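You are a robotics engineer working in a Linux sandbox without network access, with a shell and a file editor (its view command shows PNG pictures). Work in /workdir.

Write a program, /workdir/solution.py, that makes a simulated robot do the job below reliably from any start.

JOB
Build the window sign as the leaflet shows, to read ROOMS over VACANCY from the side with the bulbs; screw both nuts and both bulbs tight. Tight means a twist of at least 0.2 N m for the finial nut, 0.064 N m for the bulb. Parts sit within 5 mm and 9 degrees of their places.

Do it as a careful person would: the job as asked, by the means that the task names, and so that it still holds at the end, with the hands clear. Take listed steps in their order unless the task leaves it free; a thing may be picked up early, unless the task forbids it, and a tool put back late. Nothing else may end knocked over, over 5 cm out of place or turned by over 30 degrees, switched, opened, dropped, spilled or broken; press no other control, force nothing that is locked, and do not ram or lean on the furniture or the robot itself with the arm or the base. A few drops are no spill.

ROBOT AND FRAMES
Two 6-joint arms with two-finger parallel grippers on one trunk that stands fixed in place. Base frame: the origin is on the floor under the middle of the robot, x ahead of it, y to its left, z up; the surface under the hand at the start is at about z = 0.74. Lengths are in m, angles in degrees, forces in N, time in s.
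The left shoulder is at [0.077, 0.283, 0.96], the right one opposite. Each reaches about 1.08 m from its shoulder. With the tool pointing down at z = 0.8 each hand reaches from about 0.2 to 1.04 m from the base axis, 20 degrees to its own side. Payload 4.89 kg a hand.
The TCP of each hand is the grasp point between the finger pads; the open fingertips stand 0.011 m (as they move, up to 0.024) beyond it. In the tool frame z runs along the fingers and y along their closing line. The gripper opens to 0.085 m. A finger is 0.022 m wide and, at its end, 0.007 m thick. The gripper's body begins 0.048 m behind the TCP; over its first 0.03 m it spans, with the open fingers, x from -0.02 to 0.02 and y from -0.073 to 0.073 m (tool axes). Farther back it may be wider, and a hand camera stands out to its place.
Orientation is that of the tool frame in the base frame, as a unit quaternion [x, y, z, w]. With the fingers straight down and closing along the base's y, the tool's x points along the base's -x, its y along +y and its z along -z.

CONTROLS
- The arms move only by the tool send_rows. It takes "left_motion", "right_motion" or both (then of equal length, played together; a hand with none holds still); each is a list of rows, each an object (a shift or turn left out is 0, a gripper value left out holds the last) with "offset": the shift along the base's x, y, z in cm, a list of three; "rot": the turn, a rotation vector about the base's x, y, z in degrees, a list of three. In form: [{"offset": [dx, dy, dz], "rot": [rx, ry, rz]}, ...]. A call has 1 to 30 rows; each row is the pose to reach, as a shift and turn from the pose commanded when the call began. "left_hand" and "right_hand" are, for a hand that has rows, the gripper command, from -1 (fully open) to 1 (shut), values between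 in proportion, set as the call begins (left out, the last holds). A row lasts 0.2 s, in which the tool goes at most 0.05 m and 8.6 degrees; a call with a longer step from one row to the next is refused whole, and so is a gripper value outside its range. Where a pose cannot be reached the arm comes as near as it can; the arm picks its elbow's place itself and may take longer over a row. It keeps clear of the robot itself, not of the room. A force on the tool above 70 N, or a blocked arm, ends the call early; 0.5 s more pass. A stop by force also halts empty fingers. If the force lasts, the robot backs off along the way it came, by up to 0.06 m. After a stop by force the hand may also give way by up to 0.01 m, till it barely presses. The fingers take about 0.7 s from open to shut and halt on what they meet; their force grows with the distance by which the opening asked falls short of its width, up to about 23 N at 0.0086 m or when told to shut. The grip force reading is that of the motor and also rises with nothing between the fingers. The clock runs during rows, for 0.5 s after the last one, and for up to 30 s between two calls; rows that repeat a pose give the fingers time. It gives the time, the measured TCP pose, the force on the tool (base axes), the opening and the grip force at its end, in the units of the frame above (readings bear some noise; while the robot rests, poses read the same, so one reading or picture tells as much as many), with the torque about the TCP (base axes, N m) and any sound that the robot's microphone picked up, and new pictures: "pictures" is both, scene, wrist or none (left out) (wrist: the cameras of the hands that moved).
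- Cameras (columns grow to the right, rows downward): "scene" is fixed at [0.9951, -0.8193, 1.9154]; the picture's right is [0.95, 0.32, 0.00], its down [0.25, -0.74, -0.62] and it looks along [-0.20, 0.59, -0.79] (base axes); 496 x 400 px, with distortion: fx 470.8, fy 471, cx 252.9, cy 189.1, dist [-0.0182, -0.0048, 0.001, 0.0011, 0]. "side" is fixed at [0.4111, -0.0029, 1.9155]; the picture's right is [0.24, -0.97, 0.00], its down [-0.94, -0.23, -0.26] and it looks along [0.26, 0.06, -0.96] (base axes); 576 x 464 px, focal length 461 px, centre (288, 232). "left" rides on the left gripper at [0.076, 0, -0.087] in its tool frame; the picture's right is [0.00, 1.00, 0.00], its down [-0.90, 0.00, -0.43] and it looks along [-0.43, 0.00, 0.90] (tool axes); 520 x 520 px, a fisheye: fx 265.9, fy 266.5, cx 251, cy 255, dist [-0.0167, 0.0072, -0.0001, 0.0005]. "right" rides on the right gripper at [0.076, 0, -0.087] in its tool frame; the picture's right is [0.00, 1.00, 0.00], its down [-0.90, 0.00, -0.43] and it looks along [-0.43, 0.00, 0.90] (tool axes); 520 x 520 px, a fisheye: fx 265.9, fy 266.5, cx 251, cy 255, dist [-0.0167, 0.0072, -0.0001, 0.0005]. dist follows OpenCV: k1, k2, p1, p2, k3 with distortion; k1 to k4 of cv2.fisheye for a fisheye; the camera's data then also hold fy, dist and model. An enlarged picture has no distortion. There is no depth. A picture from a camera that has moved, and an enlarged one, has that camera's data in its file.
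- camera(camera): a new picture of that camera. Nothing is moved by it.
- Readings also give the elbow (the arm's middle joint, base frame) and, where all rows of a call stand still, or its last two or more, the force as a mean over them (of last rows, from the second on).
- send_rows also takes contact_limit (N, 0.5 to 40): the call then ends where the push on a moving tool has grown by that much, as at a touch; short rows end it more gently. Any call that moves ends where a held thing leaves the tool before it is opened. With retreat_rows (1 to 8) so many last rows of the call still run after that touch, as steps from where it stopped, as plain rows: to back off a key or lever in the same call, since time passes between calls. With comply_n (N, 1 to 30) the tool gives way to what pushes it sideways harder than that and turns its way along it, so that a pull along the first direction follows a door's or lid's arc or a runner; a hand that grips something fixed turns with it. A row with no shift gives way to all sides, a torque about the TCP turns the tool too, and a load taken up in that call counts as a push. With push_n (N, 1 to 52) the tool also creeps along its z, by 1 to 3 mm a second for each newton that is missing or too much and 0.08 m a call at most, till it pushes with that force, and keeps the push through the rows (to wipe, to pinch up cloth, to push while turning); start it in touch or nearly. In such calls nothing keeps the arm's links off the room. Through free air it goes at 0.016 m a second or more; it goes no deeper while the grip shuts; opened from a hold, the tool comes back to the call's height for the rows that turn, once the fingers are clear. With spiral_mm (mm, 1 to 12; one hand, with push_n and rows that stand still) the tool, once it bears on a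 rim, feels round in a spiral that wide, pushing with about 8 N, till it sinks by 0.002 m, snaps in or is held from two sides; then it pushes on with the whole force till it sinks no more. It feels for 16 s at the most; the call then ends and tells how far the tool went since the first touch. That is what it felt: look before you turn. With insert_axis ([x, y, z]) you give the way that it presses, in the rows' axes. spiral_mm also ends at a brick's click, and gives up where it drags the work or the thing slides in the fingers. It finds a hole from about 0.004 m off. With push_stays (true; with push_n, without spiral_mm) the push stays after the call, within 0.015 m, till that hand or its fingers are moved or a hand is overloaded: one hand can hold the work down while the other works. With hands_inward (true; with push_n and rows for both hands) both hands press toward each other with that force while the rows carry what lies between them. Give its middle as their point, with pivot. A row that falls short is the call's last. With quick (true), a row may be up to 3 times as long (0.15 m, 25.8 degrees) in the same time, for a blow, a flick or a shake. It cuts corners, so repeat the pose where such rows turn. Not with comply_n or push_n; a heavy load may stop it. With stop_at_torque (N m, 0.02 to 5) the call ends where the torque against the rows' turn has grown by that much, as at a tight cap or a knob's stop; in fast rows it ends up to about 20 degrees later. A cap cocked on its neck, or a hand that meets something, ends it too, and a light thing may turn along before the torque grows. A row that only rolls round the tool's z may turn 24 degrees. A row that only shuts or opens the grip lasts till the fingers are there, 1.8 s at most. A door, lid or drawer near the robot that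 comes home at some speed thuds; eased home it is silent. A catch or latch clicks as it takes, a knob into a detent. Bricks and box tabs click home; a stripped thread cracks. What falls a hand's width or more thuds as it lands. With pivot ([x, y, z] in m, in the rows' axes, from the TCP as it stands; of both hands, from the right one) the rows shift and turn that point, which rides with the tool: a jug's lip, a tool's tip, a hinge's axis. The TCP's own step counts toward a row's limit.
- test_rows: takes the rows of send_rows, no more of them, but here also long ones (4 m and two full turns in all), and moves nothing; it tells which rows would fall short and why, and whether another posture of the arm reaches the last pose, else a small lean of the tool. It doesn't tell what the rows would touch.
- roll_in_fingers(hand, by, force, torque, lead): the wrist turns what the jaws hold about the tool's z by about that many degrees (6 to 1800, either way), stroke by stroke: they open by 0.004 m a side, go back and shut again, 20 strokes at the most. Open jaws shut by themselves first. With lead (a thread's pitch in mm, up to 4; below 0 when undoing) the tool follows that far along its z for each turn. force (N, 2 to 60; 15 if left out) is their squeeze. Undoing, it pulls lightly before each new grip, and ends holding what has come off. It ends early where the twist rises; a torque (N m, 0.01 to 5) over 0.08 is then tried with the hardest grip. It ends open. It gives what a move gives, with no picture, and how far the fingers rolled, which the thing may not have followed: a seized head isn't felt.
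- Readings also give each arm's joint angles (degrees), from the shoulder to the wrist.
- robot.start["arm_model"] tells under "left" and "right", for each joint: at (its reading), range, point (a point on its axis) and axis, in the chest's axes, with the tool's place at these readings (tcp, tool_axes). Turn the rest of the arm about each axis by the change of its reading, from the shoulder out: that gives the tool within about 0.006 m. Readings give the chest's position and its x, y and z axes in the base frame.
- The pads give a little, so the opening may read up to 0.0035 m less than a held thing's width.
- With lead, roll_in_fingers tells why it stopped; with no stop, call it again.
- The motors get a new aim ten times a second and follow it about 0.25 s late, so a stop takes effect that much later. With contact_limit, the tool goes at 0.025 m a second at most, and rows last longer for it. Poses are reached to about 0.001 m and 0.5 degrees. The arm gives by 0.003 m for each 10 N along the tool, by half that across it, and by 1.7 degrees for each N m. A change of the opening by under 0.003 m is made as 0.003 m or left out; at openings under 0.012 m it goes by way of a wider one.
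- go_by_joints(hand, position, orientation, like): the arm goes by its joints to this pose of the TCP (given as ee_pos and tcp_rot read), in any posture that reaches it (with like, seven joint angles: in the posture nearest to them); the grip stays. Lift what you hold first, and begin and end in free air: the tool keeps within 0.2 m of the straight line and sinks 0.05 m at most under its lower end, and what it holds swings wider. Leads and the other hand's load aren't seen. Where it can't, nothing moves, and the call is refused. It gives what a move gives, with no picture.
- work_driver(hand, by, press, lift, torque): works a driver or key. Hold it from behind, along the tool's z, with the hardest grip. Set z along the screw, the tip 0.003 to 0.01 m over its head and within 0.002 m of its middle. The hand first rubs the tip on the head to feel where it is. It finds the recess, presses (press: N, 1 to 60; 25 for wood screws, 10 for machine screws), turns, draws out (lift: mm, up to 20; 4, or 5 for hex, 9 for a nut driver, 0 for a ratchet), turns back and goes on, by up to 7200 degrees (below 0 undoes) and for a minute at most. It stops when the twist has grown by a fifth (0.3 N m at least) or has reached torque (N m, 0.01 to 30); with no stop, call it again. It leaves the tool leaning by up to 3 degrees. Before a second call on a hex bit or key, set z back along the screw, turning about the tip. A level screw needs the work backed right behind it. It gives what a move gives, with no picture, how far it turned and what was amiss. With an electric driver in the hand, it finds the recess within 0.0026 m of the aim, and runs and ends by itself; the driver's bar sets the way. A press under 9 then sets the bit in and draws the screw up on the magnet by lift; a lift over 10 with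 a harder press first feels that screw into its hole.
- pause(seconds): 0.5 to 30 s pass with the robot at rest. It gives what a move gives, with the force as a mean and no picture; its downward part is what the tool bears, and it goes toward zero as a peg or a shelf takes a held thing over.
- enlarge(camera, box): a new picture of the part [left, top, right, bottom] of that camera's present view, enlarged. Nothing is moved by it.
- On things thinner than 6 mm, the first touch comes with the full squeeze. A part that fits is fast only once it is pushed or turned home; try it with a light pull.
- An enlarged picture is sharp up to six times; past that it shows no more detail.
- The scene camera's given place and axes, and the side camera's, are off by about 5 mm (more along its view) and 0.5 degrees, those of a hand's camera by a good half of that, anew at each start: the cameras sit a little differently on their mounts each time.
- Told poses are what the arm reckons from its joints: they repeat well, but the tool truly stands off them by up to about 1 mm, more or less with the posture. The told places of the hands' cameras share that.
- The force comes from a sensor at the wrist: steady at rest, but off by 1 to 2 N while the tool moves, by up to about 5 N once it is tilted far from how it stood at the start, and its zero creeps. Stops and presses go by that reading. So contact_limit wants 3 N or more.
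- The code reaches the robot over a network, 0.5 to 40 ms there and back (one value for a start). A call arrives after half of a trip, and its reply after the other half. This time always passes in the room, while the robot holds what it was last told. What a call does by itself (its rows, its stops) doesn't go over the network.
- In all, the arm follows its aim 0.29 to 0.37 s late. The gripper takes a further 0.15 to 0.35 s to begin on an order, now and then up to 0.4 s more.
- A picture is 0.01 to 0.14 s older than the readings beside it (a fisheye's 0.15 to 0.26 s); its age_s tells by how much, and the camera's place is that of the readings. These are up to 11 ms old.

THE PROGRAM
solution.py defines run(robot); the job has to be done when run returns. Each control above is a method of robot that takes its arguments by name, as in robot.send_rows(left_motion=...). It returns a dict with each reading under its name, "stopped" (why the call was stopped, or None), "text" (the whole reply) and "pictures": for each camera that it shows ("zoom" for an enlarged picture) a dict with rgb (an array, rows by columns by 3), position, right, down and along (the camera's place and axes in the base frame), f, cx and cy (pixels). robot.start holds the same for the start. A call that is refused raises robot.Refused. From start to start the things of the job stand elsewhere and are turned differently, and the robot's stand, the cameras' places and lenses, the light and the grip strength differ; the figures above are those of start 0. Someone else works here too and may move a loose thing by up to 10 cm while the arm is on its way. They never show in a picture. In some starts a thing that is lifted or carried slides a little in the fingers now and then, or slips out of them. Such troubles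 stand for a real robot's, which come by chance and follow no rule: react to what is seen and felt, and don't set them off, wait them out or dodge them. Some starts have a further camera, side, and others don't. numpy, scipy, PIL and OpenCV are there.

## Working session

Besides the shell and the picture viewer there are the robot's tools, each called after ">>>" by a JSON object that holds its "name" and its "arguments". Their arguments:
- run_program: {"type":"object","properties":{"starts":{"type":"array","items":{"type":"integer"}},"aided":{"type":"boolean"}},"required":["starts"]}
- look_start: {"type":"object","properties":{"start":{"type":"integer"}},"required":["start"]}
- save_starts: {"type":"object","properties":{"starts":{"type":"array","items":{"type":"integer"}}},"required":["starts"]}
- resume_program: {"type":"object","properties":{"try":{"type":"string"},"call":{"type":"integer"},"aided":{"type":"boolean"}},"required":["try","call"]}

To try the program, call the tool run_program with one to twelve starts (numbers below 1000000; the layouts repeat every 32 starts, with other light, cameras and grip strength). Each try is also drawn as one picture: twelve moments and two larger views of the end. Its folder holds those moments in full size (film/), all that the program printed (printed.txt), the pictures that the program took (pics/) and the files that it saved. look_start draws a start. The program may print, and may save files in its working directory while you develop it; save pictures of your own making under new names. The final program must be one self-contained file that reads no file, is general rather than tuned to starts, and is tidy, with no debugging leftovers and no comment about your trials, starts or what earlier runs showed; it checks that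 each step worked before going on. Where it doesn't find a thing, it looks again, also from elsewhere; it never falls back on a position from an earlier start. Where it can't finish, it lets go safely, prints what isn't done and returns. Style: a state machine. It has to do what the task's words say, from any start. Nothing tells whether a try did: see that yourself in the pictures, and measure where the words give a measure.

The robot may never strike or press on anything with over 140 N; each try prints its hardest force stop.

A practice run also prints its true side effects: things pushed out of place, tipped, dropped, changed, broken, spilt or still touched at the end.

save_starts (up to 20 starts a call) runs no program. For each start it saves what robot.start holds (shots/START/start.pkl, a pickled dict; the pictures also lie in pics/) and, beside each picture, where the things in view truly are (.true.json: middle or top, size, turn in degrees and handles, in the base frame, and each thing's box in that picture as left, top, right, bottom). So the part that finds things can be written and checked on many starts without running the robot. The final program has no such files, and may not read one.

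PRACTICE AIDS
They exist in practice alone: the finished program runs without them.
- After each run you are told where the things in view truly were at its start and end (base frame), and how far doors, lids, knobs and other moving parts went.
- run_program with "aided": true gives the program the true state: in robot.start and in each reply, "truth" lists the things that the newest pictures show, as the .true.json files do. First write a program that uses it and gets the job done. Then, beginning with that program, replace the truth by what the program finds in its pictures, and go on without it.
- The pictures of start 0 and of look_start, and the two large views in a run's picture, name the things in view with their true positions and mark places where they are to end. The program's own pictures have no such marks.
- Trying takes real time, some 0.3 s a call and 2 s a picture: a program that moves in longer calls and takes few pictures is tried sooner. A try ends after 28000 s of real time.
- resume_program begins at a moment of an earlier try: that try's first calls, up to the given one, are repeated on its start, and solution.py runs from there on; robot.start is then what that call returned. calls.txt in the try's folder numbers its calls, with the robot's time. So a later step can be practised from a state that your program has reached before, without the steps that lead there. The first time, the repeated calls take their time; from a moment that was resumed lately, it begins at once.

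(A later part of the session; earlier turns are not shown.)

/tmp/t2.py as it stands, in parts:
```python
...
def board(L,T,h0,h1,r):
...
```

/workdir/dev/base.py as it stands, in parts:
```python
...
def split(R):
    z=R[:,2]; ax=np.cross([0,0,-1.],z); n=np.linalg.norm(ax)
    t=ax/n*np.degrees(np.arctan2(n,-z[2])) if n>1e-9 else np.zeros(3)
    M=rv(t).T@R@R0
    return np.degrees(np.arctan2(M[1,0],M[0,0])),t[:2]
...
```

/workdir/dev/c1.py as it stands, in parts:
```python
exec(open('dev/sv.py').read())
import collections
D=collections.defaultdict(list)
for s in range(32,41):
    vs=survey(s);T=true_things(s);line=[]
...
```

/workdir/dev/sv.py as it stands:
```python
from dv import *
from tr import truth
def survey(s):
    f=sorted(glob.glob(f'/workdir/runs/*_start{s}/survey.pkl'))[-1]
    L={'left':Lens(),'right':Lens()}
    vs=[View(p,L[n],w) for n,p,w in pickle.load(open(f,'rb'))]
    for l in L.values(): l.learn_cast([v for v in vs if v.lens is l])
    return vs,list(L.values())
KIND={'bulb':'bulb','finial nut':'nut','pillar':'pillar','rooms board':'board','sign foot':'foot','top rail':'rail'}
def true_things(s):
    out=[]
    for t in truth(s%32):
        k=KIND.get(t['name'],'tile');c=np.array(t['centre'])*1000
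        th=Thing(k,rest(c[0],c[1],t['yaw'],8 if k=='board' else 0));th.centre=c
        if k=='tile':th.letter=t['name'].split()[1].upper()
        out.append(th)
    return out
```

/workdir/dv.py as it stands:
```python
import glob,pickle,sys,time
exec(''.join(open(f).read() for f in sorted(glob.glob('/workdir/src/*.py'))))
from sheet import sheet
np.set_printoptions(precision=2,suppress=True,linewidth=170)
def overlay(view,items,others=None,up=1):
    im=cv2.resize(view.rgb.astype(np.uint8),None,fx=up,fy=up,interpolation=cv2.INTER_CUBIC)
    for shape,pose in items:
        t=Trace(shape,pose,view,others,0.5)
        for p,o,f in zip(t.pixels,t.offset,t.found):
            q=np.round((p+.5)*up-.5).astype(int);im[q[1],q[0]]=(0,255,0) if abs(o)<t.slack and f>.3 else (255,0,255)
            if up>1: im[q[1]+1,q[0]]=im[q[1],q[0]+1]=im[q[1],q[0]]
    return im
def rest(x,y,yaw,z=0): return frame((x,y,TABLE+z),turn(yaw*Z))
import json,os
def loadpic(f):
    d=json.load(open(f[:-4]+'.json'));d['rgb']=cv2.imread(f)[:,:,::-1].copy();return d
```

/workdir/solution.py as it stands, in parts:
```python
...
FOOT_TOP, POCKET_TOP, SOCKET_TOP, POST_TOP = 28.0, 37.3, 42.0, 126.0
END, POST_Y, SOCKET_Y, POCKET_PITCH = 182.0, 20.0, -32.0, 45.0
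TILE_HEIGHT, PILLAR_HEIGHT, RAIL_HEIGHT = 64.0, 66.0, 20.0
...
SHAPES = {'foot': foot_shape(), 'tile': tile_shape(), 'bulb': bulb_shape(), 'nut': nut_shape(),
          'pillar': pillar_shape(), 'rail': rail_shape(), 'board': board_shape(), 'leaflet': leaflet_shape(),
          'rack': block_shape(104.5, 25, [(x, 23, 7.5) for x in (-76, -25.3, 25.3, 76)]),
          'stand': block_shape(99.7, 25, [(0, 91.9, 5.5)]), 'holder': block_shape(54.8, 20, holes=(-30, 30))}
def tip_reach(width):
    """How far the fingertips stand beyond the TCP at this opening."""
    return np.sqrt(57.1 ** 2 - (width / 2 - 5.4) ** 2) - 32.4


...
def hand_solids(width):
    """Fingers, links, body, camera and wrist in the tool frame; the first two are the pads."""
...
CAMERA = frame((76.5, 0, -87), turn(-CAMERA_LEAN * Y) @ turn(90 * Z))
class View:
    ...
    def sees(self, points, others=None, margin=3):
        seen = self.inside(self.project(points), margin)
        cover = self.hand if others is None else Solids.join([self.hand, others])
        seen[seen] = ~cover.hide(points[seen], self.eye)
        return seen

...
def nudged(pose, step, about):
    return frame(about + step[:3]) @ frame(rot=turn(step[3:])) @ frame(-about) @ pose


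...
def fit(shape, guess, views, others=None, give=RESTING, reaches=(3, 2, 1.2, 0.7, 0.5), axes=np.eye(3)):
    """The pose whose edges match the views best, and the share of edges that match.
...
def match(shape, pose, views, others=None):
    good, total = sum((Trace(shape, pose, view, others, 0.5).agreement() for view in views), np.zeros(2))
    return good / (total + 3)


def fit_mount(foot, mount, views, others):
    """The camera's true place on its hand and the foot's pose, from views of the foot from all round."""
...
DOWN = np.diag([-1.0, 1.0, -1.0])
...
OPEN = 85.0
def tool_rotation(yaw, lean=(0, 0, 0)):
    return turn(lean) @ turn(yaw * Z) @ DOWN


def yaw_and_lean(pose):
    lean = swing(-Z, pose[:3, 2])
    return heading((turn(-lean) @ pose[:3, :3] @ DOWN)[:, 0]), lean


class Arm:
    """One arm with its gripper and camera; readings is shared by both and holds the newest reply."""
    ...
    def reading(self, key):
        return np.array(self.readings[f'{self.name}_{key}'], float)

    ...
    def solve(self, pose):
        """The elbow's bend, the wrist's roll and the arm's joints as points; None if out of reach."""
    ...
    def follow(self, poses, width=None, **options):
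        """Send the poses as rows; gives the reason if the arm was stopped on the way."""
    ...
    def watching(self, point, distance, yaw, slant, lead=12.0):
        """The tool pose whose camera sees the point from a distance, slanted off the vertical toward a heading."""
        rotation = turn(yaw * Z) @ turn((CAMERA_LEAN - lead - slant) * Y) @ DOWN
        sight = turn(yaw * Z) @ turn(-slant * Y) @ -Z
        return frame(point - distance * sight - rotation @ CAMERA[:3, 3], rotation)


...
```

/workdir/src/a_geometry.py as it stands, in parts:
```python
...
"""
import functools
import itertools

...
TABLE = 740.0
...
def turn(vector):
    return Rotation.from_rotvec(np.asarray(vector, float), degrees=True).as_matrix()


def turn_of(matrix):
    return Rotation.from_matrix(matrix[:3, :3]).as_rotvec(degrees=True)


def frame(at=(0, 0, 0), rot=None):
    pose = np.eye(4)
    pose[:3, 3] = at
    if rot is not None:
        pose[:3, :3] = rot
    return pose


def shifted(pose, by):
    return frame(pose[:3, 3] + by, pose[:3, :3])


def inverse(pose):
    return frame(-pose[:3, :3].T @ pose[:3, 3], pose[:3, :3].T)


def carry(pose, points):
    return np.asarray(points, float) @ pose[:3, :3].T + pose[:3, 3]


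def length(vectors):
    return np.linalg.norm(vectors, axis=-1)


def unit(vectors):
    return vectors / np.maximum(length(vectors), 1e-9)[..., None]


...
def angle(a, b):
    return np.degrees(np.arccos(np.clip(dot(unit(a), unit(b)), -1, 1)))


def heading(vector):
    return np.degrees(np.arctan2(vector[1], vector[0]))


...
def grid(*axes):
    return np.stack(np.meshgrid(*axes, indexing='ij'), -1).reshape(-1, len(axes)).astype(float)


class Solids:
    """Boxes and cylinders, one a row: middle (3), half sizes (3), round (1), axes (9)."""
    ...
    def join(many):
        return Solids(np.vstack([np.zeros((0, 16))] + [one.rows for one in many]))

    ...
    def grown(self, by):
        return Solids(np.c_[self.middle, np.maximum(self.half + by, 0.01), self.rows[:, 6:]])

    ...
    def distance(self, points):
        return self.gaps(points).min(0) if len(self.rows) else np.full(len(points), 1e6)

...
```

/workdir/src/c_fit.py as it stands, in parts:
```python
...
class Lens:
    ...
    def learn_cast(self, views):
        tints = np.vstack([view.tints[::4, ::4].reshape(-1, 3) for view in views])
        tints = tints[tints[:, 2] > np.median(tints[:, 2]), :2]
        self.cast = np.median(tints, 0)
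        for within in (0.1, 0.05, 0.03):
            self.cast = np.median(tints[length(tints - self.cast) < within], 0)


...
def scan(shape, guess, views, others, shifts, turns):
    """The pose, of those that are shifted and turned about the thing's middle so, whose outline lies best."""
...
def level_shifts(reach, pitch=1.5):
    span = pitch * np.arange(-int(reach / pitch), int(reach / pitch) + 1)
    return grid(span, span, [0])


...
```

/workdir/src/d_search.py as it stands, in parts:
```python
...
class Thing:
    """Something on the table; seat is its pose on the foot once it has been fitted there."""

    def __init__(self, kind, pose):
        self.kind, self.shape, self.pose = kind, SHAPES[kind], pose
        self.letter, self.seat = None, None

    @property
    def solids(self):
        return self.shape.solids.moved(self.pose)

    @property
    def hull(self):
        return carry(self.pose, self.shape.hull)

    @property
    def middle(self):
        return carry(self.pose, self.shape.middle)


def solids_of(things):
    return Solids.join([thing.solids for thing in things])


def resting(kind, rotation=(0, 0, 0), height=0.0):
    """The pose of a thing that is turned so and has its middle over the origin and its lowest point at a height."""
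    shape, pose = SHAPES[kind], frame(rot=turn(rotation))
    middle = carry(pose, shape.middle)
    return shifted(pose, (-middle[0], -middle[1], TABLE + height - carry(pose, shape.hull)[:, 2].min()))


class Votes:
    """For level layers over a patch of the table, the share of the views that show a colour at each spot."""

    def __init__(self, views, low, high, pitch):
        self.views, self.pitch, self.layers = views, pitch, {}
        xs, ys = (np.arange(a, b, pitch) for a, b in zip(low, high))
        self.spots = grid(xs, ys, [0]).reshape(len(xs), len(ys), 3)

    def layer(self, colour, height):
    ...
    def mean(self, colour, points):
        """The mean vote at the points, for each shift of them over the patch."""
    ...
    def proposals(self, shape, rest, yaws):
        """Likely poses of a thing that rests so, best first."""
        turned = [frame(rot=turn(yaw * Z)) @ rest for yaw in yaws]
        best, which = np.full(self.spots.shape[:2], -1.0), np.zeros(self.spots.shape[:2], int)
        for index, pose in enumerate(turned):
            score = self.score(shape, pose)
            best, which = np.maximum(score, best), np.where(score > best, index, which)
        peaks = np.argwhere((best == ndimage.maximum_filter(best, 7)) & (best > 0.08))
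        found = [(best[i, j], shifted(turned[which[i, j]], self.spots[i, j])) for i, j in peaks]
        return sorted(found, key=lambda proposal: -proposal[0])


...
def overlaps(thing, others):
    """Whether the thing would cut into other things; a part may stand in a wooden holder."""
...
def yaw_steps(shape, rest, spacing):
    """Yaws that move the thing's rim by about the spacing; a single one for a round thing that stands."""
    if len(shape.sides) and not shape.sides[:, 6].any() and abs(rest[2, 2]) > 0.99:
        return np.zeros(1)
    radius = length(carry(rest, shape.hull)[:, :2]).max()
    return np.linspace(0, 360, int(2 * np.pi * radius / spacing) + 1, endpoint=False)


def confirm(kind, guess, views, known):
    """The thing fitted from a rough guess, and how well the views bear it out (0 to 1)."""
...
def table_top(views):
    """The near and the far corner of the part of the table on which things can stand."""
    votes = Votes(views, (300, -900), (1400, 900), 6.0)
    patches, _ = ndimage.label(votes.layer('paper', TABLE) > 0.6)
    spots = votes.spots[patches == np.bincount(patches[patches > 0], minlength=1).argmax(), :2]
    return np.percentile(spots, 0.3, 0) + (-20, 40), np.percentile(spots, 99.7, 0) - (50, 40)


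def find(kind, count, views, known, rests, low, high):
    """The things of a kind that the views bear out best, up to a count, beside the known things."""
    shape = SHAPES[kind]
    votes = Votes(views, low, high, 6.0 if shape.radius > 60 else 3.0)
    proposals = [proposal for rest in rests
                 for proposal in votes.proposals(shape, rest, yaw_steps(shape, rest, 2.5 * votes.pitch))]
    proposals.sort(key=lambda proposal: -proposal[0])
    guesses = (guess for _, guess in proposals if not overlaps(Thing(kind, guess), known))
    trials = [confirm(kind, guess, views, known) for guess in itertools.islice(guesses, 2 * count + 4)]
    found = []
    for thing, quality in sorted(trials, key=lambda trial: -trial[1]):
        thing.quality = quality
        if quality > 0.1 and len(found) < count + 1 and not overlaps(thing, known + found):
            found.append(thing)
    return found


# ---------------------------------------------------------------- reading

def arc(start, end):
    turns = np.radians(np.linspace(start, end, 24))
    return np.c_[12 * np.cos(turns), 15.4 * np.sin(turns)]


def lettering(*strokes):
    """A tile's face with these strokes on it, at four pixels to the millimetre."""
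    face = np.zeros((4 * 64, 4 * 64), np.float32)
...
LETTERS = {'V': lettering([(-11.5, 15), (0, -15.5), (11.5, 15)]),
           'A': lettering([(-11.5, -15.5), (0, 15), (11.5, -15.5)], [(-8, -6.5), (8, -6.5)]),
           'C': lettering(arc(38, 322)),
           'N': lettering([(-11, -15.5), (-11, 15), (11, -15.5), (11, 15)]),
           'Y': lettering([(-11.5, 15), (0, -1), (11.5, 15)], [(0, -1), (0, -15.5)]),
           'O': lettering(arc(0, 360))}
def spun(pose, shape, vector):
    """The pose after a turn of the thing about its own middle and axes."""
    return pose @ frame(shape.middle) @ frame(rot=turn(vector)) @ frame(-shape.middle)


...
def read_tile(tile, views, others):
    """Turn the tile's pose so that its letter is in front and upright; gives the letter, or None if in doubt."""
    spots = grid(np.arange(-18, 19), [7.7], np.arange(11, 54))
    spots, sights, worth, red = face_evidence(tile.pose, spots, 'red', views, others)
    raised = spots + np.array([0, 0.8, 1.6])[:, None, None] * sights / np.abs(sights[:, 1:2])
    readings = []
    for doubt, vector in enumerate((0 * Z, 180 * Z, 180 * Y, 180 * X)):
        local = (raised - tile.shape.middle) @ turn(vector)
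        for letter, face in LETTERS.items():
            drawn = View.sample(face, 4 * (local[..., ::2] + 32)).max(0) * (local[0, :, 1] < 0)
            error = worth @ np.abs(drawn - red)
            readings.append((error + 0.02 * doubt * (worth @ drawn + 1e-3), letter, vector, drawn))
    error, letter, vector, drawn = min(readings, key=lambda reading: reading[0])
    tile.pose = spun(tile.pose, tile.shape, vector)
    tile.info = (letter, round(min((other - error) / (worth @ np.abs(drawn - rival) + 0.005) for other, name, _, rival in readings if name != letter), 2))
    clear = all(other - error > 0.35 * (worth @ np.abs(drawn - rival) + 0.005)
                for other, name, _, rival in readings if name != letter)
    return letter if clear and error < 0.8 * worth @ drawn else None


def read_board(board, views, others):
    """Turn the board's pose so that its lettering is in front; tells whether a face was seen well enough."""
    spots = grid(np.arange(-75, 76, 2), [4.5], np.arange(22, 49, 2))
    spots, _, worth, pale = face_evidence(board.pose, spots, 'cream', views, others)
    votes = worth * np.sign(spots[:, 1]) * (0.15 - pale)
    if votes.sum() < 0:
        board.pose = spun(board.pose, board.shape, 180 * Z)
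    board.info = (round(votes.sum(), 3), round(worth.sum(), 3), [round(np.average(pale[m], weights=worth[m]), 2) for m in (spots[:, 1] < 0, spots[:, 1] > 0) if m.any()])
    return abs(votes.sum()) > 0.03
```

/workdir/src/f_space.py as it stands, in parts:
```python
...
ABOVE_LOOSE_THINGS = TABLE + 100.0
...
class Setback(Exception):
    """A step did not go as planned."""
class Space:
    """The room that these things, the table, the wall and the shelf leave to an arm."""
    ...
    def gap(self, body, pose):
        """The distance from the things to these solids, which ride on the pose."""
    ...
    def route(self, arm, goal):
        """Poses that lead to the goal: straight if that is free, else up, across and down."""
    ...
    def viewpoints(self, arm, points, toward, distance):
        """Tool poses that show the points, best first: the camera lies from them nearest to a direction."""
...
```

```bash
cd /workdir; cat dev/e7.py; sed -n 1,30p dev/e10.py; grep -h -B1 -A2 "rose to" runs/*/printed.txt | cut -c1-260 | head -30
```

```text
def run(robot):
    readings,L,R=resumed(robot)
    R.mount=shifted(CAMERA,(2.5,.8,.7))@frame(rot=turn((0,0,.0)));R.mount[:3,:3]=turn((-.05,.04,.24))@CAMERA[:3,:3]
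    S=SHAPES['bulb'];b=frame((733.39,-173.23,777.03));sock=np.array([733.7,-173,782])
    top=frame(np.r_[b[:2,3],b[2,3]+24+tip_reach(25)],tool_rotation(44))
    R.move(shifted(top,120*Z),width=40);R.move(shifted(top,20*Z));R.move(top,rest=2,contact_limit=8);say(R,'top')
    for k in range(30):
        R.call('roll_in_fingers',hand='right',by=90,force=15,torque=0.1,lead=2.0);R.aim=R.pose;say(R,'rolled');txt(R);print('yaw',yaw_and_lean(R.pose))
        stop=readings['stopped']
        R.move(frame(np.r_[b[:2,3],R.pose[2,3]],tool_rotation(44)),rest=2)
        if k%2 or stop: v=R.look(sock+20*Z,30);b2,q=fit(S,b,[v],give=(.3,.3,5,.3,.3,1));print('  bulb',b2[:3,3]-sock,round(q,2));b[2,3]=b2[2,3]
        if stop:break
    up(R)
    b=locate(R,'bulb',b,give=(.5,.5,5,5,5,1));print(b[:3,3]-sock)
    refoot(R,rest(770.44,8.16,-91.48),sock)
def run(robot):
    readings,L,R=resumed(robot)
    R.mount=shifted(CAMERA,(2.5,.8,.7));R.mount[:3,:3]=turn((-.05,.04,.24))@CAMERA[:3,:3]
    L.grip(32);up(L,1000);L.move(frame((400,560,1100),DOWN))
    top=lambda depth,h,w,yaw=0:(lambda b:b@frame((0,0,h-depth+tip_reach(w)),turn(yaw*Z)@DOWN))
    foot=rest(769.8,8.2,-91.58);done=[]
    foot=refoot(R,foot,carry(foot,(END,0,30)))
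    def tilted(b):
        rot=turn(20*Z)@turn(-20*Y)@DOWN;return frame(b[:3,3]+50*Z-(tip_reach(21)-8)*rot[:,2],rot)
    transfer(R,'pillar',rest(892,19,0),tilted,36,foot,frame((END,POST_Y,FOOT_TOP)),98,(END,POST_Y,110),done,spin=-60)
    leave(R,32)
    foot=refoot(R,foot,carry(foot,(END,0,30)))
    transfer(R,'rail',rest(531,-43,-86),top(16,20,32,0),50,foot,frame((0,POST_Y,FOOT_TOP+66)),32,(0,POST_Y,90),done,tol=.12)
    leave(R,44)
    foot=refoot(R,foot,carry(foot,(END,0,30)))
    transfer(R,'nut',rest(873,-76,0),lambda b:frame(b[:3,3]+(2.5+tip_reach(27))*Z,DOWN),44,foot,frame((END,POST_Y,114)),12,(END,POST_Y,114),done,spin=0)
    for k in range(10):
        R.call('roll_in_fingers',hand='right',by=360,force=15,torque=0.3,lead=1.25);R.aim=R.pose;say(R,'rolled');txt(R);print(yaw_and_lean(R.pose))
        stop=readings['stopped']
        P=carry(foot,(END,POST_Y,118));v=R.look(P+10*Z,25);b,q=fit(SHAPES['nut'],frame(P),[v],give=(.3,.3,5,.3,.3,1));print('  nut',b[:3,3]-P+4*Z,round(q,2))
        if stop:break
    up(R,990)
    foot=refoot(R,foot,carry(foot,(END,0,30)))
    b=locate(R,'nut',foot@frame((END,POST_Y,114)),give=(1,1,4,1,1,1));print((inverse(foot)@b)[:3,3])
    transfer(R,'board',rest(846,-365,-71,8),top(20,76,8,0),30,foot,frame((0,POST_Y,104)),10,(0,POST_Y,114),done,tol=.15,over=-8)
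    leave(R,24)
    b=locate(R,'board',foot@frame((0,POST_Y,104)),give=(1,1,4,1,1,1));print((inverse(foot)@b)[:3,3])
[top] t=79.3 pos=[ 736.  -173.1  825.4] w=40.3 gf=0.1 F=[-0.8  0.9  0.6] M=[-0.13, -0.12, -0.02] stopped=None
[rolled] t=94.1 pos=[ 732.3 -172.6  823.7] w=36.4 gf=0.0 F=[-1.8  2.9 -0.1] M=[-0.13, -0.08, 0.11] stopped=the twist at the wrist rose to the torque asked for
   TEXT: fingers rolled: 62.0 | strokes: 3 | stopped: the twist at the wrist rose to the torque asked for
{'stopped': 'the twist at the wrist rose to the torque asked for', 'time_s': 94.1, 'arm_model': {'left': {'at': [-6.98, 12.51, 0.0, 85.47, 98.06, 90.06, -7.02], 'range': [[-170.0, 170.0], [-95.0, 112.0], [0.0, 0.0], [2.0, 164.0], [-66.0, 273.0], [-170.0, 170.0
bulb [ 734.17 -174.3   773.08] [ 0.51 -0.11  0.  ] 0.49
[-1.26 -1.06 -8.97]
--
[top] t=79.0 pos=[ 733.2 -173.7  825.4] w=40.3 gf=0.1 F=[-0.7  1.   0.7] M=[-0.14, -0.07, 0.0] stopped=None
[rolled] t=93.8 pos=[ 731.7 -172.7  825.2] w=37.2 gf=0.1 F=[-1.2  1.7 -0.3] M=[-0.1, 0.01, 0.04] stopped=the twist at the wrist rose to the torque asked for
   TEXT: fingers rolled: 62.0 | strokes: 3 | stopped: the twist at the wrist rose to the torque asked for
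  bulb [-1.26 -0.31 -3.47] 0.48
[rolled] t=111.4 pos=[ 732.8 -171.8  825.9] w=57.1 gf=0.3 F=[-0.8  2.  -0.3] M=[-0.14, -0.1, 0.06] stopped=the twist at the wrist rose to the torque asked for
   TEXT: fingers rolled: 1.0 | strokes: 2 | stopped: the twist at the wrist rose to the torque asked for
  bulb [-1.23 -0.28 -1.9 ] 0.42
[rolled] t=123.8 pos=[ 732.3 -171.9  825.7] w=36.1 gf=0.0 F=[-2.3  2.5 -0.6] M=[-0.14, -0.08, 0.07] stopped=the twist at the wrist rose to the torque asked for
   TEXT: fingers rolled: 1.0 | strokes: 2 | stopped: the twist at the wrist rose to the torque asked for
  bulb [-1.18 -0.3  -2.28] 0.31
[rolled] t=136.2 pos=[ 732.2 -171.7  825.5] w=36.1 gf=0.0 F=[-2.1  2.6 -0.1] M=[-0.18, -0.06, 0.06] stopped=the twist at the wrist rose to the torque asked for
   TEXT: fingers rolled: 1.0 | strokes: 2 | stopped: the twist at the wrist rose to the torque asked for
  bulb [-1.18 -0.33 -2.19] 0.29
[rolled] t=148.6 pos=[ 732.2 -171.4  825.4] w=36.1 gf=0.0 F=[-1.6  2.3 -1.1] M=[-0.14, 0.02, 0.06] stopped=the twist at the wrist rose to the torque asked for
   TEXT: fingers rolled: 0.0 | strokes: 2 | stopped: the twist at the wrist rose to the torque asked for
  bulb [-1.24 -0.39 -2.33] 0.32
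[rolled] t=161.0 pos=[ 732.2 -171.3  825.6] w=36.1 gf=0.0 F=[-1.5  2.3 -0.4] M=[-0.15, -0.05, 0.07] stopped=the twist at the wrist rose to the torque asked for
   TEXT: fingers rolled: 1.0 | strokes: 2 | stopped: the twist at the wrist rose to the torque asked for
  bulb [-1.29 -0.37 -2.25] 0.38
bulb [ 732.05 -172.33  779.19] [ 2.52  1.03 -0.  ] 0.19
--
yaw (np.float64(-46.050984017056074), array([-0.11,  0.04,  0.  ]))
[rolled] t=220.0 pos=[ 732.8 -172.2  821. ] w=36.4 gf=0.0 F=[0.  0.5 0.6] M=[-0.08, 0.03, -0.03] stopped=the twist at the wrist rose to the torque asked for
```

```bash
cd /workdir; python - <<'E'
p='/workdir/src/d_search.py';s=open(p).read()
s=s.replace("""    \"\"\"Something on the table; seat is its pose on the foot once it has been fitted there.\"\"\"
""","""    \"\"\"Something on the table or, once it has a seat, on the foot.\"\"\"
""").replace("self.letter, self.seat = None, None","self.letter, self.seat, self.setbacks = None, None, 0")
s=s.replace("""class Votes:""","""# How each kind is looked for: as it is laid out, and then also as it may have fallen.
LAID_OUT = {kind: [resting(kind)] for kind in SHAPES}
LAID_OUT.update(tile=[resting('tile'), resting('tile', height=6)], board=[resting('board', height=8)],
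                bulb=[resting('bulb', 92 * X)])
FALLEN = {kind: [resting(kind, rotation, height) for rotation in rotations for height in (0, 16, FOOT_TOP)]
          for kind, rotations in (('tile', (0 * X, 90 * X, 90 * Y)), ('pillar', (0 * X, 90 * X)), ('bulb', (0 * X, 92 * X)),
                                  ('nut', (0 * X, 90 * X, 128 * X)), ('rail', (0 * X, 90 * X, 180 * X)),
                                  ('board', (0 * X, 90 * X)))}


class Votes:""")
old=s[s.index('def find(kind'):s.index('# ---------------------------------------------------------------- reading')]
new='''def find(kind, count, views, known, rests, low, high):
    """The things of a kind that the views bear out best between two corners, up to a count, beside the known ones."""
    shape = SHAPES[kind]
    votes = Votes(views, low - shape.radius, high + shape.radius, 6.0 if shape.radius > 60 else 3.0)
    proposals = [(score, Thing(kind, pose)) for rest in rests
                 for score, pose in votes.proposals(shape, rest, yaw_steps(shape, rest, 2.5 * votes.pitch))]
    guesses = (thing.pose for _, thing in sorted(proposals, key=lambda proposal: -proposal[0])
               if ((low < thing.middle[:2]) & (thing.middle[:2] < high)).all() and not overlaps(thing, known))
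    trials = [confirm(kind, guess, views, known) for guess in itertools.islice(guesses, 2 * count + 3 + len(rests))]
    found = []
    for thing, quality in sorted(trials, key=lambda trial: -trial[1]):
        if quality > (0.35 if kind == 'foot' else 0.5) and len(found) < count and not overlaps(thing, known + found):
            dbg('  found', kind, thing.middle, turn_of(thing.pose), quality)
            found.append(thing)
    if len(found) < count: dbg('  short of', kind, [(t.middle.round(), round(q, 2)) for t, q in trials])
    return found


def is_gone(thing, views, others):
    """Whether the views show the thing's place, and not the thing in it."""
    probes = thing.hull[::len(thing.hull) // 40 + 1]
    views = [view for view in views if view.sees(probes, others).mean() > 0.6]
    return bool(views) and fit(thing.shape, thing.pose, views, others, (3, 3, 0.5, 1, 1, 3), (3, 2, 1))[1] < 0.35


'''
s=s.replace(old,new)
s=s.replace("""        found = [(best[i, j], shifted(turned[which[i, j]], self.spots[i, j])) for i, j in peaks]
        return sorted(found, key=lambda proposal: -proposal[0])
""","""        return [(best[i, j], shifted(turned[which[i, j]], self.spots[i, j])) for i, j in peaks]
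""").replace("Likely poses of a thing that rests so, best first.","Likely poses of a thing that rests so, with their scores.")
old=s[s.index("    error, letter, vector, drawn = min("):s.index("def read_board(")]
new='''    error, letter, vector, drawn = min(readings, key=lambda reading: reading[0])
    lead = min((other - error) / (worth @ np.abs(drawn - rival) + 0.005)
               for other, name, _, rival in readings if name != letter)
    dbg('  read', letter, vector, lead, error / (worth @ drawn + 1e-6))
    if lead < 0.35 or error > 0.8 * worth @ drawn:
        letter, vector = None, min(readings[:2 * len(LETTERS)], key=lambda reading: reading[0])[2]
    tile.pose = spun(tile.pose, tile.shape, vector)
    return letter


'''
s=s.replace(old,new)
s=s.replace("""    board.info = (round(votes.sum(), 3), round(worth.sum(), 3), [round(np.average(pale[m], weights=worth[m]), 2) for m in (spots[:, 1] < 0, spots[:, 1] > 0) if m.any()])
    return abs(votes.sum()) > 0.03
""","""    dbg('  board side', votes.sum(), worth.sum())
    return abs(votes.sum()) > 0.02
""")
open(p,'w').write(s)
p='/workdir/src/a_geometry.py';s=open(p).read()
s=s.replace("import functools\n","import collections\nimport functools\n");open(p,'w').write(s)
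p='/workdir/src/f_space.py';s=open(p).read()
s=s.replace("Solids.join([thing.solids for thing in things])","solids_of(things)");open(p,'w').write(s)
E
cat > src/g_plan.py <<'E'
# ---------------------------------------------------------------- ways to hold things

ROUND = ('bulb', 'nut', 'pillar')
FINGER_ROOM, HAND_ROOM, HOVER = 14.0, 4.0, 45.0

# Where the pads may close on each kind: a point, the closing line, the width there and a cost.
PINCHES = {'tile': [((0, 0, 44), Y, 13.0, 0), ((0, 0, 34), X, 40.0, 30)],
           'bulb': [((0, 0, 30), Y, 25.0, 0)],
           'pillar': [((0, 0, 44), Y, 20.9, 0)],
           'nut': [((0, 0, 7), Y, 26.9, 0)],
           'rail': [((0, 0, 10), Y, 32.0, 0)],
           'board': [((0, 0, 54), Y, 8.0, 0)],
           'foot': [((0, POST_Y, 35), Y, 23.8, 0)]}

Grip = collections.namedtuple('Grip', 'tool width cost')
Move = collections.namedtuple('Move', 'cost arm start grip goal')


def open_hand(width):
    return hand_solids(round(min(width + FINGER_ROOM, OPEN)))


@functools.cache
def grips(kind):
    """The tool poses, in the thing's frame, at which the hand fits round it."""
    shape, found = SHAPES[kind], []
    for point, line, width, cost in PINCHES[kind]:
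        sides = (line,) if kind in ROUND else (line, -line)
        for closing, lean, beyond in itertools.product(sides, range(0, 360, 15), (8, 4, 0, -4)):
            along = turn(lean * closing) @ -Z
            tool = frame(point + (beyond - tip_reach(width)) * along, np.c_[np.cross(closing, along), closing, along])
            hand = open_hand(width).moved(tool)
            if min(hand.distance(shape.hull).min(), shape.solids.distance(hand.corners).min()) > 1.5:
                found.append(Grip(tool, width, cost + {8: 0, 4: 1, 0: 8, -4: 20}[beyond]))
    return found


def twins(kind, pose):
    """The poses in which a thing is no different from this one."""
    shape, poses = SHAPES[kind], [pose]
    if kind in ROUND:
        poses = [spun(pose, shape, (heading(pose[2]) + spin) * Z) for spin in range(0, 360, 15)]
    if kind in ('pillar', 'rail'):
        poses += [spun(one, shape, 180 * (X if kind == 'pillar' else Z)) for one in poses]
    return np.array(poses)


class Holds:
    """What it costs an arm to have each of some grips on a thing at a pose, and to rise from there."""

    def __init__(self, arm, kind, pose, options, space, rise=HOVER):
        self.arm, self.options, self.space, self.rise, self.known = arm, options, space, rise, {}
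        self.poses = twins(kind, pose)
        self.tools = self.poses[None] @ np.array([grip.tool for grip in options])[:, None]
        x_up, y_up, z_up, height = np.moveaxis(self.tools[..., 2, :], -1, 0)
        widths = np.array([[grip.width] for grip in options])
        tips = height + tip_reach(widths) * z_up - 11 * np.abs(x_up) - (widths / 2 + 7) * np.abs(y_up)
        lean = np.degrees(np.arccos(np.clip(-z_up, -1, 1)))
        self.bounds = 0.3 * lean + 0.004 * lean ** 2 + 60 * np.abs(y_up) + 12 * np.maximum(-x_up, 0)
        self.bounds[(lean > 63) | (tips < TABLE + 1.4) | (np.abs(y_up) > 0.72)] = np.inf

    def strain(self, tool, width):
        """The added cost of a tool pose that is near the end of the arm's reach or near other things."""
        postures = [self.arm.solve(shifted(tool, rise * Z)) for rise in (0, self.rise)]
        if None in postures:
            return np.inf
        room = self.space.room(self.arm, tool, open_hand(width), TABLE - 15)
        if room < HAND_ROOM or carry(tool, open_hand(width).corners[16:])[:, 2].min() < TABLE + 3:
            return np.inf
        bend, roll = min(posture[0] for posture in postures), abs(postures[0][1])
        return 3 * max(14 - room, 0) + max(30 - bend, 0) + 0.02 * roll + max(roll - 150, 0)

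    def best(self, index):
        """The least cost of a grip, and the twin of the pose for which it has that cost."""
        if index not in self.known:
            best = (np.inf, None)
            for twin in np.argsort(self.bounds[index]):
                if self.bounds[index, twin] >= best[0]:
                    break
                cost = self.bounds[index, twin] + self.strain(self.tools[index, twin], self.options[index].width)
                best = min(best, (cost, self.poses[twin]), key=lambda option: option[0])
            self.known[index] = best
        return self.known[index]


def cheapest(moves):
    return min((move for move in moves if move), key=lambda move: move.cost, default=None)


def best_move(start, goal):
    """The cheapest way for one arm to take a thing from one set of holds to another, or None."""
    extra = np.array([grip.cost for grip in start.options])
    bounds, best = start.bounds.min(1) + goal.bounds.min(1) + extra, None
    for index in np.argsort(bounds):
        if bounds[index] >= (best.cost if best else np.inf):
            break
        if start.best(index)[0] < np.inf and goal.best(index)[0] < np.inf:
            (taking, taken), (leaving, left) = start.best(index), goal.best(index)
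            best = cheapest([best, Move(taking + leaving + extra[index], start.arm, taken, start.options[index], left)])
    return best


def free_poses(rest, kind, space, table, near):
    """Poses of a thing that rests so on clear parts of the table, the clearest and nearest first."""
    shape, (low, high) = SHAPES[kind], table
    spots = grid(np.arange(low[0] + 100, 860, 15), np.arange(-480, 481, 15), [TABLE + 8])
    merit = np.minimum(space.solids.distance(spots), 90) - 0.04 * length(spots - near) - 0.03 * np.abs(spots[:, 1])
    for _ in range(8):
        spot = spots[merit.argmax()]
        merit[length(spots - spot) < 70] = -np.inf
        for yaw in yaw_steps(shape, rest, 1e-3 + length(carry(rest, shape.hull)[:, :2]).max() * np.pi / 5.9):
            pose = frame(spot * (1, 1, 0), turn(yaw * Z)) @ rest
            hull = carry(pose, shape.hull)[:, :2]
            if (hull > low + 35).all() and (hull < high).all() and space.gap(shape.solids, pose) > 20:
                yield pose


def turning_room(arm, point, width, space):
    """The widest range of yaws, highest first, through which the upright hand can turn with its TCP at a point."""
    runs, roll = [[]], None
    for yaw in range(360, -360, -10):
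        tool = frame(point, tool_rotation(yaw))
        posture = arm.solve(shifted(tool, HOVER * Z))
        free = posture and abs(posture[1]) < 160 and space.room(arm, tool, open_hand(width)) > 3
        if not free or len(runs[-1]) == 15:
            runs.append([])
        if free:
            runs[-1].append(yaw)
    return max(runs, key=len)


E
sed -i 's/    runs, roll = \[\[\]\], None/    runs = [[]]/' src/g_plan.py
cat > src/h_job.py <<'E'
# ---------------------------------------------------------------- the job

STOCK = {'foot': 1, 'leaflet': 1, 'board': 1, 'stand': 1, 'rail': 1, 'rack': 2, 'holder': 1,
         'tile': 8, 'pillar': 2, 'nut': 2, 'bulb': 2}
NEEDED = {'foot': 1, 'leaflet': 1, 'board': 1, 'rail': 1, 'tile': 7, 'pillar': 2, 'nut': 2, 'bulb': 2}
RAIL_BOTTOM = FOOT_TOP + PILLAR_HEIGHT

# Above its final place: where a part first meets its seat, and where it comes to rest before any screwing.
ENTRY = {'bulb': 13.0, 'tile': 9.3, 'pillar': 98.0, 'rail': 32.0, 'nut': 12.0, 'board': 10.0}
LOOSE = {'bulb': 8.0, 'nut': 5.0}
Thread = collections.namedtuple('Thread', 'pitch torque tips width')
THREADS = {'bulb': Thread(2.5, 0.13, 24.0, 25.0), 'nut': Thread(1.25, 0.32, 3.0, 26.9)}

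# Patches of one arm's half of the table and the directions from which they are surveyed.
SURVEY = [((640, 480), (-0.4, 0)), ((900, 480), (-0.5, 0)), ((900, 150), (-0.5, 0)), ((640, 150), (-0.3, 0)),
          ((610, 150), (0.3, 0.3)), ((900, 150), (0, 0.3)), ((900, 480), (0, -0.3)), ((610, 480), (0.3, -0.3))]
PECKS = [(0, 0), (0, 0), (0.9, 0), (-0.9, 0), (0, 0.9), (0, -0.9), (1.8, 0), (-1.8, 0), (0.9, 0.9), (-0.9, -0.9)]


class GiveUp(Exception):
    """The job cannot be finished."""


class Seat:
    """A place on the foot for a part; the foot's x is the reader's right and its -y the side with the bulbs."""

    def __init__(self, kind, at, letter=None):
        self.kind, self.pose, self.letter = kind, frame(at), letter
        self.part, self.done = None, False

    def __str__(self):
        side = ('left ', '', 'right ')[int(np.sign(self.pose[0, 3])) + 1]
        return f'tile {self.letter}' if self.letter else side + self.kind


def leaflet_steps():
    ends = (-END, END)
    return [[Seat('bulb', (x, SOCKET_Y, FOOT_TOP + 1)) for x in ends],
            [Seat('tile', (POCKET_PITCH * (k - 3), POST_Y, FOOT_TOP), letter) for k, letter in enumerate('VACANCY')],
            [Seat('pillar', (x, POST_Y, FOOT_TOP)) for x in ends],
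            [Seat('rail', (0, POST_Y, RAIL_BOTTOM))],
            [Seat('nut', (x, POST_Y, RAIL_BOTTOM + RAIL_HEIGHT)) for x in ends],
            [Seat('board', (0, POST_Y, RAIL_BOTTOM + RAIL_HEIGHT - ENTRY['board']))]]


class Bench:
    """The two arms and what is known of the things before them."""

    def __init__(self, robot):
        readings = dict(robot.start)
        self.arms = [Arm(robot, name, readings) for name in ('left', 'right')]
        self.arm, self.things, self.table = self.arms[0], [], None

    def all(self, kind):
        return [thing for thing in self.things if thing.kind == kind]

    @property
    def foot(self):
        return self.all('foot')[0]

    def short(self):
        return [kind for kind, count in NEEDED.items() if len(self.all(kind)) < count]

    def but(self, *left_out):
        """The things that stand or lie, apart from these."""
        left_out += tuple(arm.load for arm in self.arms)
        return [thing for thing in self.things if thing not in left_out]

    def cover(self, thing):
        """The solids that may hide a thing."""
        return solids_of(self.but(thing)).near(thing.middle, thing.shape.radius + 250)

    def space(self):
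        return Space(self.but(), ABOVE_LOOSE_THINGS if self.all('leaflet') else TABLE + 270)

    def shift_foot(self, pose):
        change = pose @ inverse(self.foot.pose)
        for thing in self.things:
            if thing.kind == 'foot' or thing.seat:
                thing.pose = change @ thing.pose

    # Moving

    def go(self, arm, goal, **options):
        """Move straight; anything that stops the arm is a setback."""
        stopped = arm.move(goal, **options)
        if stopped:
            raise Setback(stopped)

    def travel(self, arm, goal, width=None):
        way = self.space().route(arm, goal)
        if way is None:
            raise Setback('there is no free way for the hand')
        stopped = arm.follow(way + [goal] * 2, width)
        if stopped or length(arm.pose[:3, 3] - goal[:3, 3]) > 5:
            raise Setback(stopped or 'the hand fell short')

    def park(self, arm):
        goal = frame((400, 560 * arm.side, 1100), DOWN)
        if length(arm.aim[:3, 3] - goal[:3, 3]) > 20:
            self.travel(arm, goal)

    def use(self, arm):
        self.arm = arm
        self.park(self.arms[arm is self.arms[0]])

    # Looking

    def look(self, arm, points, margin=6.0):
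        """A picture from where the hand is; whatever it holds is part of the hand there."""
        view = arm.look(points, margin)
        if arm.load:
            view.hand = Solids.join([view.hand, arm.load.shape.solids.grown(1.5).moved(view.tool @ arm.grasp)])
        return view

    def watch(self, points, toward, distance, margin=6.0, arms=None):
        """A picture of the points from as near to a direction as an arm can come, or None."""
        points, space = np.reshape(points, (-1, 3)), self.space()
        options = [(cost + 10 * (arm is not self.arm) + 30 * bool(arm.load), arm, pose) for arm in arms or self.arms
                   for cost, pose in space.viewpoints(arm, points, toward, distance)]
        for _, arm, pose in sorted(options, key=lambda option: option[0]):
            if space.route(arm, pose) is not None:
                self.use(arm)
                self.travel(arm, pose)
                return self.look(arm, points, margin)
        return None

    def views(self, points, towards, distance, margin=6.0, arms=None):
        views = [self.watch(points, toward, distance, margin, arms) for toward in towards]
        return [view for view in views if view]

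    def survey(self, turned):
        """Pictures of the whole table, from directions that are turned by so much from the usual ones."""
        return [view for arm in self.arms for (x, y), toward in SURVEY for view in self.views(
            (x, y * arm.side, TABLE), [turn(turned * Z) @ np.r_[toward, 1] * (1, arm.side, 1)], 450, 225, [arm])]

    def calibrate(self, arm, views):
        """Find the camera's place on the hand from pictures of the foot with the wrist turned all round."""
        end = max(carry(self.foot.pose, [(-END, 0, 50), (END, 0, 50)]), key=lambda point: point[1] * arm.side)
        views, space = [view for view in views if view.lens is arm.lens], self.space()
        self.use(arm)
        for yaw in (0, 85, -85, 170):
            poses = (arm.watching(end, distance, yaw * arm.side, slant)
                     for slant in (22, 8, -8, -22) for distance in (320, 400))
            pose = next((pose for pose in poses if space.room(arm, pose, arm.body, space.floor) > 20
                         and space.route(arm, pose) is not None), None)
            if pose is not None:
                self.travel(arm, pose)
                views.append(arm.look(end, 90))
        self.foot.pose = fit_mount(self.foot.pose, arm.lens, views, None)
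        dbg('  mount', arm.name, arm.lens.mount[:3, 3] - CAMERA[:3, 3], turn_of(arm.lens.mount @ inverse(CAMERA)), len(views), self.foot.pose[:3, 3], heading(self.foot.pose[:, 0]), match(self.foot.shape, self.foot.pose, views))

    def restock(self, views, low, high, kinds=STOCK):
        """Look between two corners for whatever is not accounted for."""
        for rests, kind in itertools.product((LAID_OUT, FALLEN), kinds):
            missing, corners = STOCK[kind] - len(self.all(kind)), (low, high)
            if kind == 'stand' and self.all('board'):
                corners = self.all('board')[0].middle[:2] + np.array([[-25], [25]])
            if missing and kind in rests:
                self.things += find(kind, missing, views, self.but(), rests[kind], *corners)

    def review(self, centre, thorough=False):
        """Look over a neighbourhood and find again what is no longer where it was; gives the pictures."""
        centre = np.r_[centre[:2], TABLE + 20]
        views = self.views(centre, [(-0.2, 0, 1)], 430, 200)
        near = [thing for thing in self.but() if not thing.seat and thing.solids.distance(centre[None])[0] < 200]
        if not thorough and not any(is_gone(thing, views, self.cover(thing)) for thing in near):
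            return views
        views += self.views(centre, [(-0.4, 0.5, 1), (-0.4, -0.5, 1), (0.45, 0, 1)], 430, 200)
        gone = [thing for thing in near if is_gone(thing, views, self.cover(thing))]
        dbg('  gone', [(thing.kind, thing.middle.round()) for thing in gone])
        low, high = np.maximum(centre[:2] - 300, self.table[0]), np.minimum(centre[:2] + 300, self.table[1])
        if self.foot in gone:
            known = [thing for thing in self.but(*gone) if not thing.seat]
            middle = self.foot.middle[:2]
            for foot in find('foot', 1, views, known, LAID_OUT['foot'], middle - 130, middle + 130):
                self.shift_foot(foot.pose)
        self.things = [thing for thing in self.things if thing not in gone or thing.kind in ('foot', 'leaflet')]
        self.restock(views, low, high)
        return views

    def sight(self, base, point, views):
        """Fit the foot, or the rail on it, afresh to close pictures of a point of it."""
        pose, agreement = fit(base.shape, base.pose, views, self.cover(base), (2, 2, 0.7, 0.02, 0.02, 0.3), (2, 1.2, 0.7, 0.5))
        if agreement < 0.5:
            guess = scan(base.shape, base.pose, views[-1:], self.cover(base), level_shifts(8, 0.8), [0 * Z])
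            other = fit(base.shape, guess, views, self.cover(base), (2, 2, 0.7, 0.02, 0.02, 1), (2, 1.2, 0.7, 0.5))
            pose, agreement = max((pose, agreement), other, key=lambda option: option[1])
        dbg('  sight', base.kind, carry(pose @ inverse(base.pose), point) - point, turn_of(pose @ inverse(base.pose))[2], agreement)
        if agreement < 0.3:
            raise Setback(f'the {base.kind} is not where it was')
        if base.kind == 'foot':
            self.shift_foot(pose)
        base.pose = pose

    def regard(self, arm, points=np.zeros((0, 3))):
        """A picture of the load and of the points, from which the load's place in the fingers is taken."""
        shape = arm.load.shape
        hull = carry(arm.pose @ arm.grasp, shape.hull)
        view = arm.look(np.vstack([hull, points]))
        guess, axes, others = view.tool @ arm.grasp, view.tool[:3, :3], self.cover(Thing(arm.load.kind, view.tool @ arm.grasp))
        pose, agreement = fit(shape, guess, [view], others, (0.7, 0.5, 0.7, 0.3, 0.7, 0.3), (1.2, 0.7, 0.5), axes)
        first = agreement
        if agreement < 0.75:
            span = np.arange(-12, 12.1, 0.8)
            slid = scan(shape, guess, [view], others, grid(span, [0], span) @ axes.T, np.outer(np.arange(-20, 21, 2), axes[:, 1]))
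            other = fit(shape, slid, [view], others, (4, 0.7, 4, 0.5, 4, 0.5), (1.5, 1, 0.7, 0.5), axes)
            if other[1] > agreement + 0.08:
                pose, agreement = other
        dbg('  regard', (carry(pose, shape.middle) - carry(guess, shape.middle)) @ axes, turn_of(pose @ inverse(guess)) @ axes, first, agreement, arm.width)
        if agreement < 0.25:
            raise Setback(f'the {arm.load.kind} cannot be made out in the fingers')
        arm.grasp, arm.load.pose = inverse(view.tool) @ pose, pose
        view.hand = Solids.join([view.hand, shape.solids.grown(1.5).moved(pose)])
        return view


class Job(Bench):
    """The state machine: each state is a method that gives the next state, or None at the end."""

    def __init__(self, robot):
        super().__init__(robot)
        self.steps = leaflet_steps()
        self.part, self.seat, self.move, self.goal, self.sightings = None, None, None, None, []
        self.surveys, self.setbacks, self.calibrated = 0, 0, False

    def run(self, state):
        while state:
            try:
                dbg_state(self, state)
                state = state()
            except Setback as setback:
                print(f'{state.__name__}: {setback}')
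                self.setbacks += 1
                if self.setbacks > 25:
                    raise GiveUp('too many attempts failed') from setback
                state = self.recover

    @property
    def seats(self):
        return [seat for step in self.steps for seat in step]

    def seat_pose(self, seat):
        """Where a part comes to rest in the seat, before any screwing."""
        if seat.kind == 'board':
            return self.all('rail')[0].pose @ frame((0, 0, RAIL_HEIGHT - ENTRY['board']))
        return shifted(self.foot.pose @ seat.pose, LOOSE.get(seat.kind, 0) * Z)

    def base(self, seat):
        return self.all('rail')[0] if seat.kind == 'board' else self.foot

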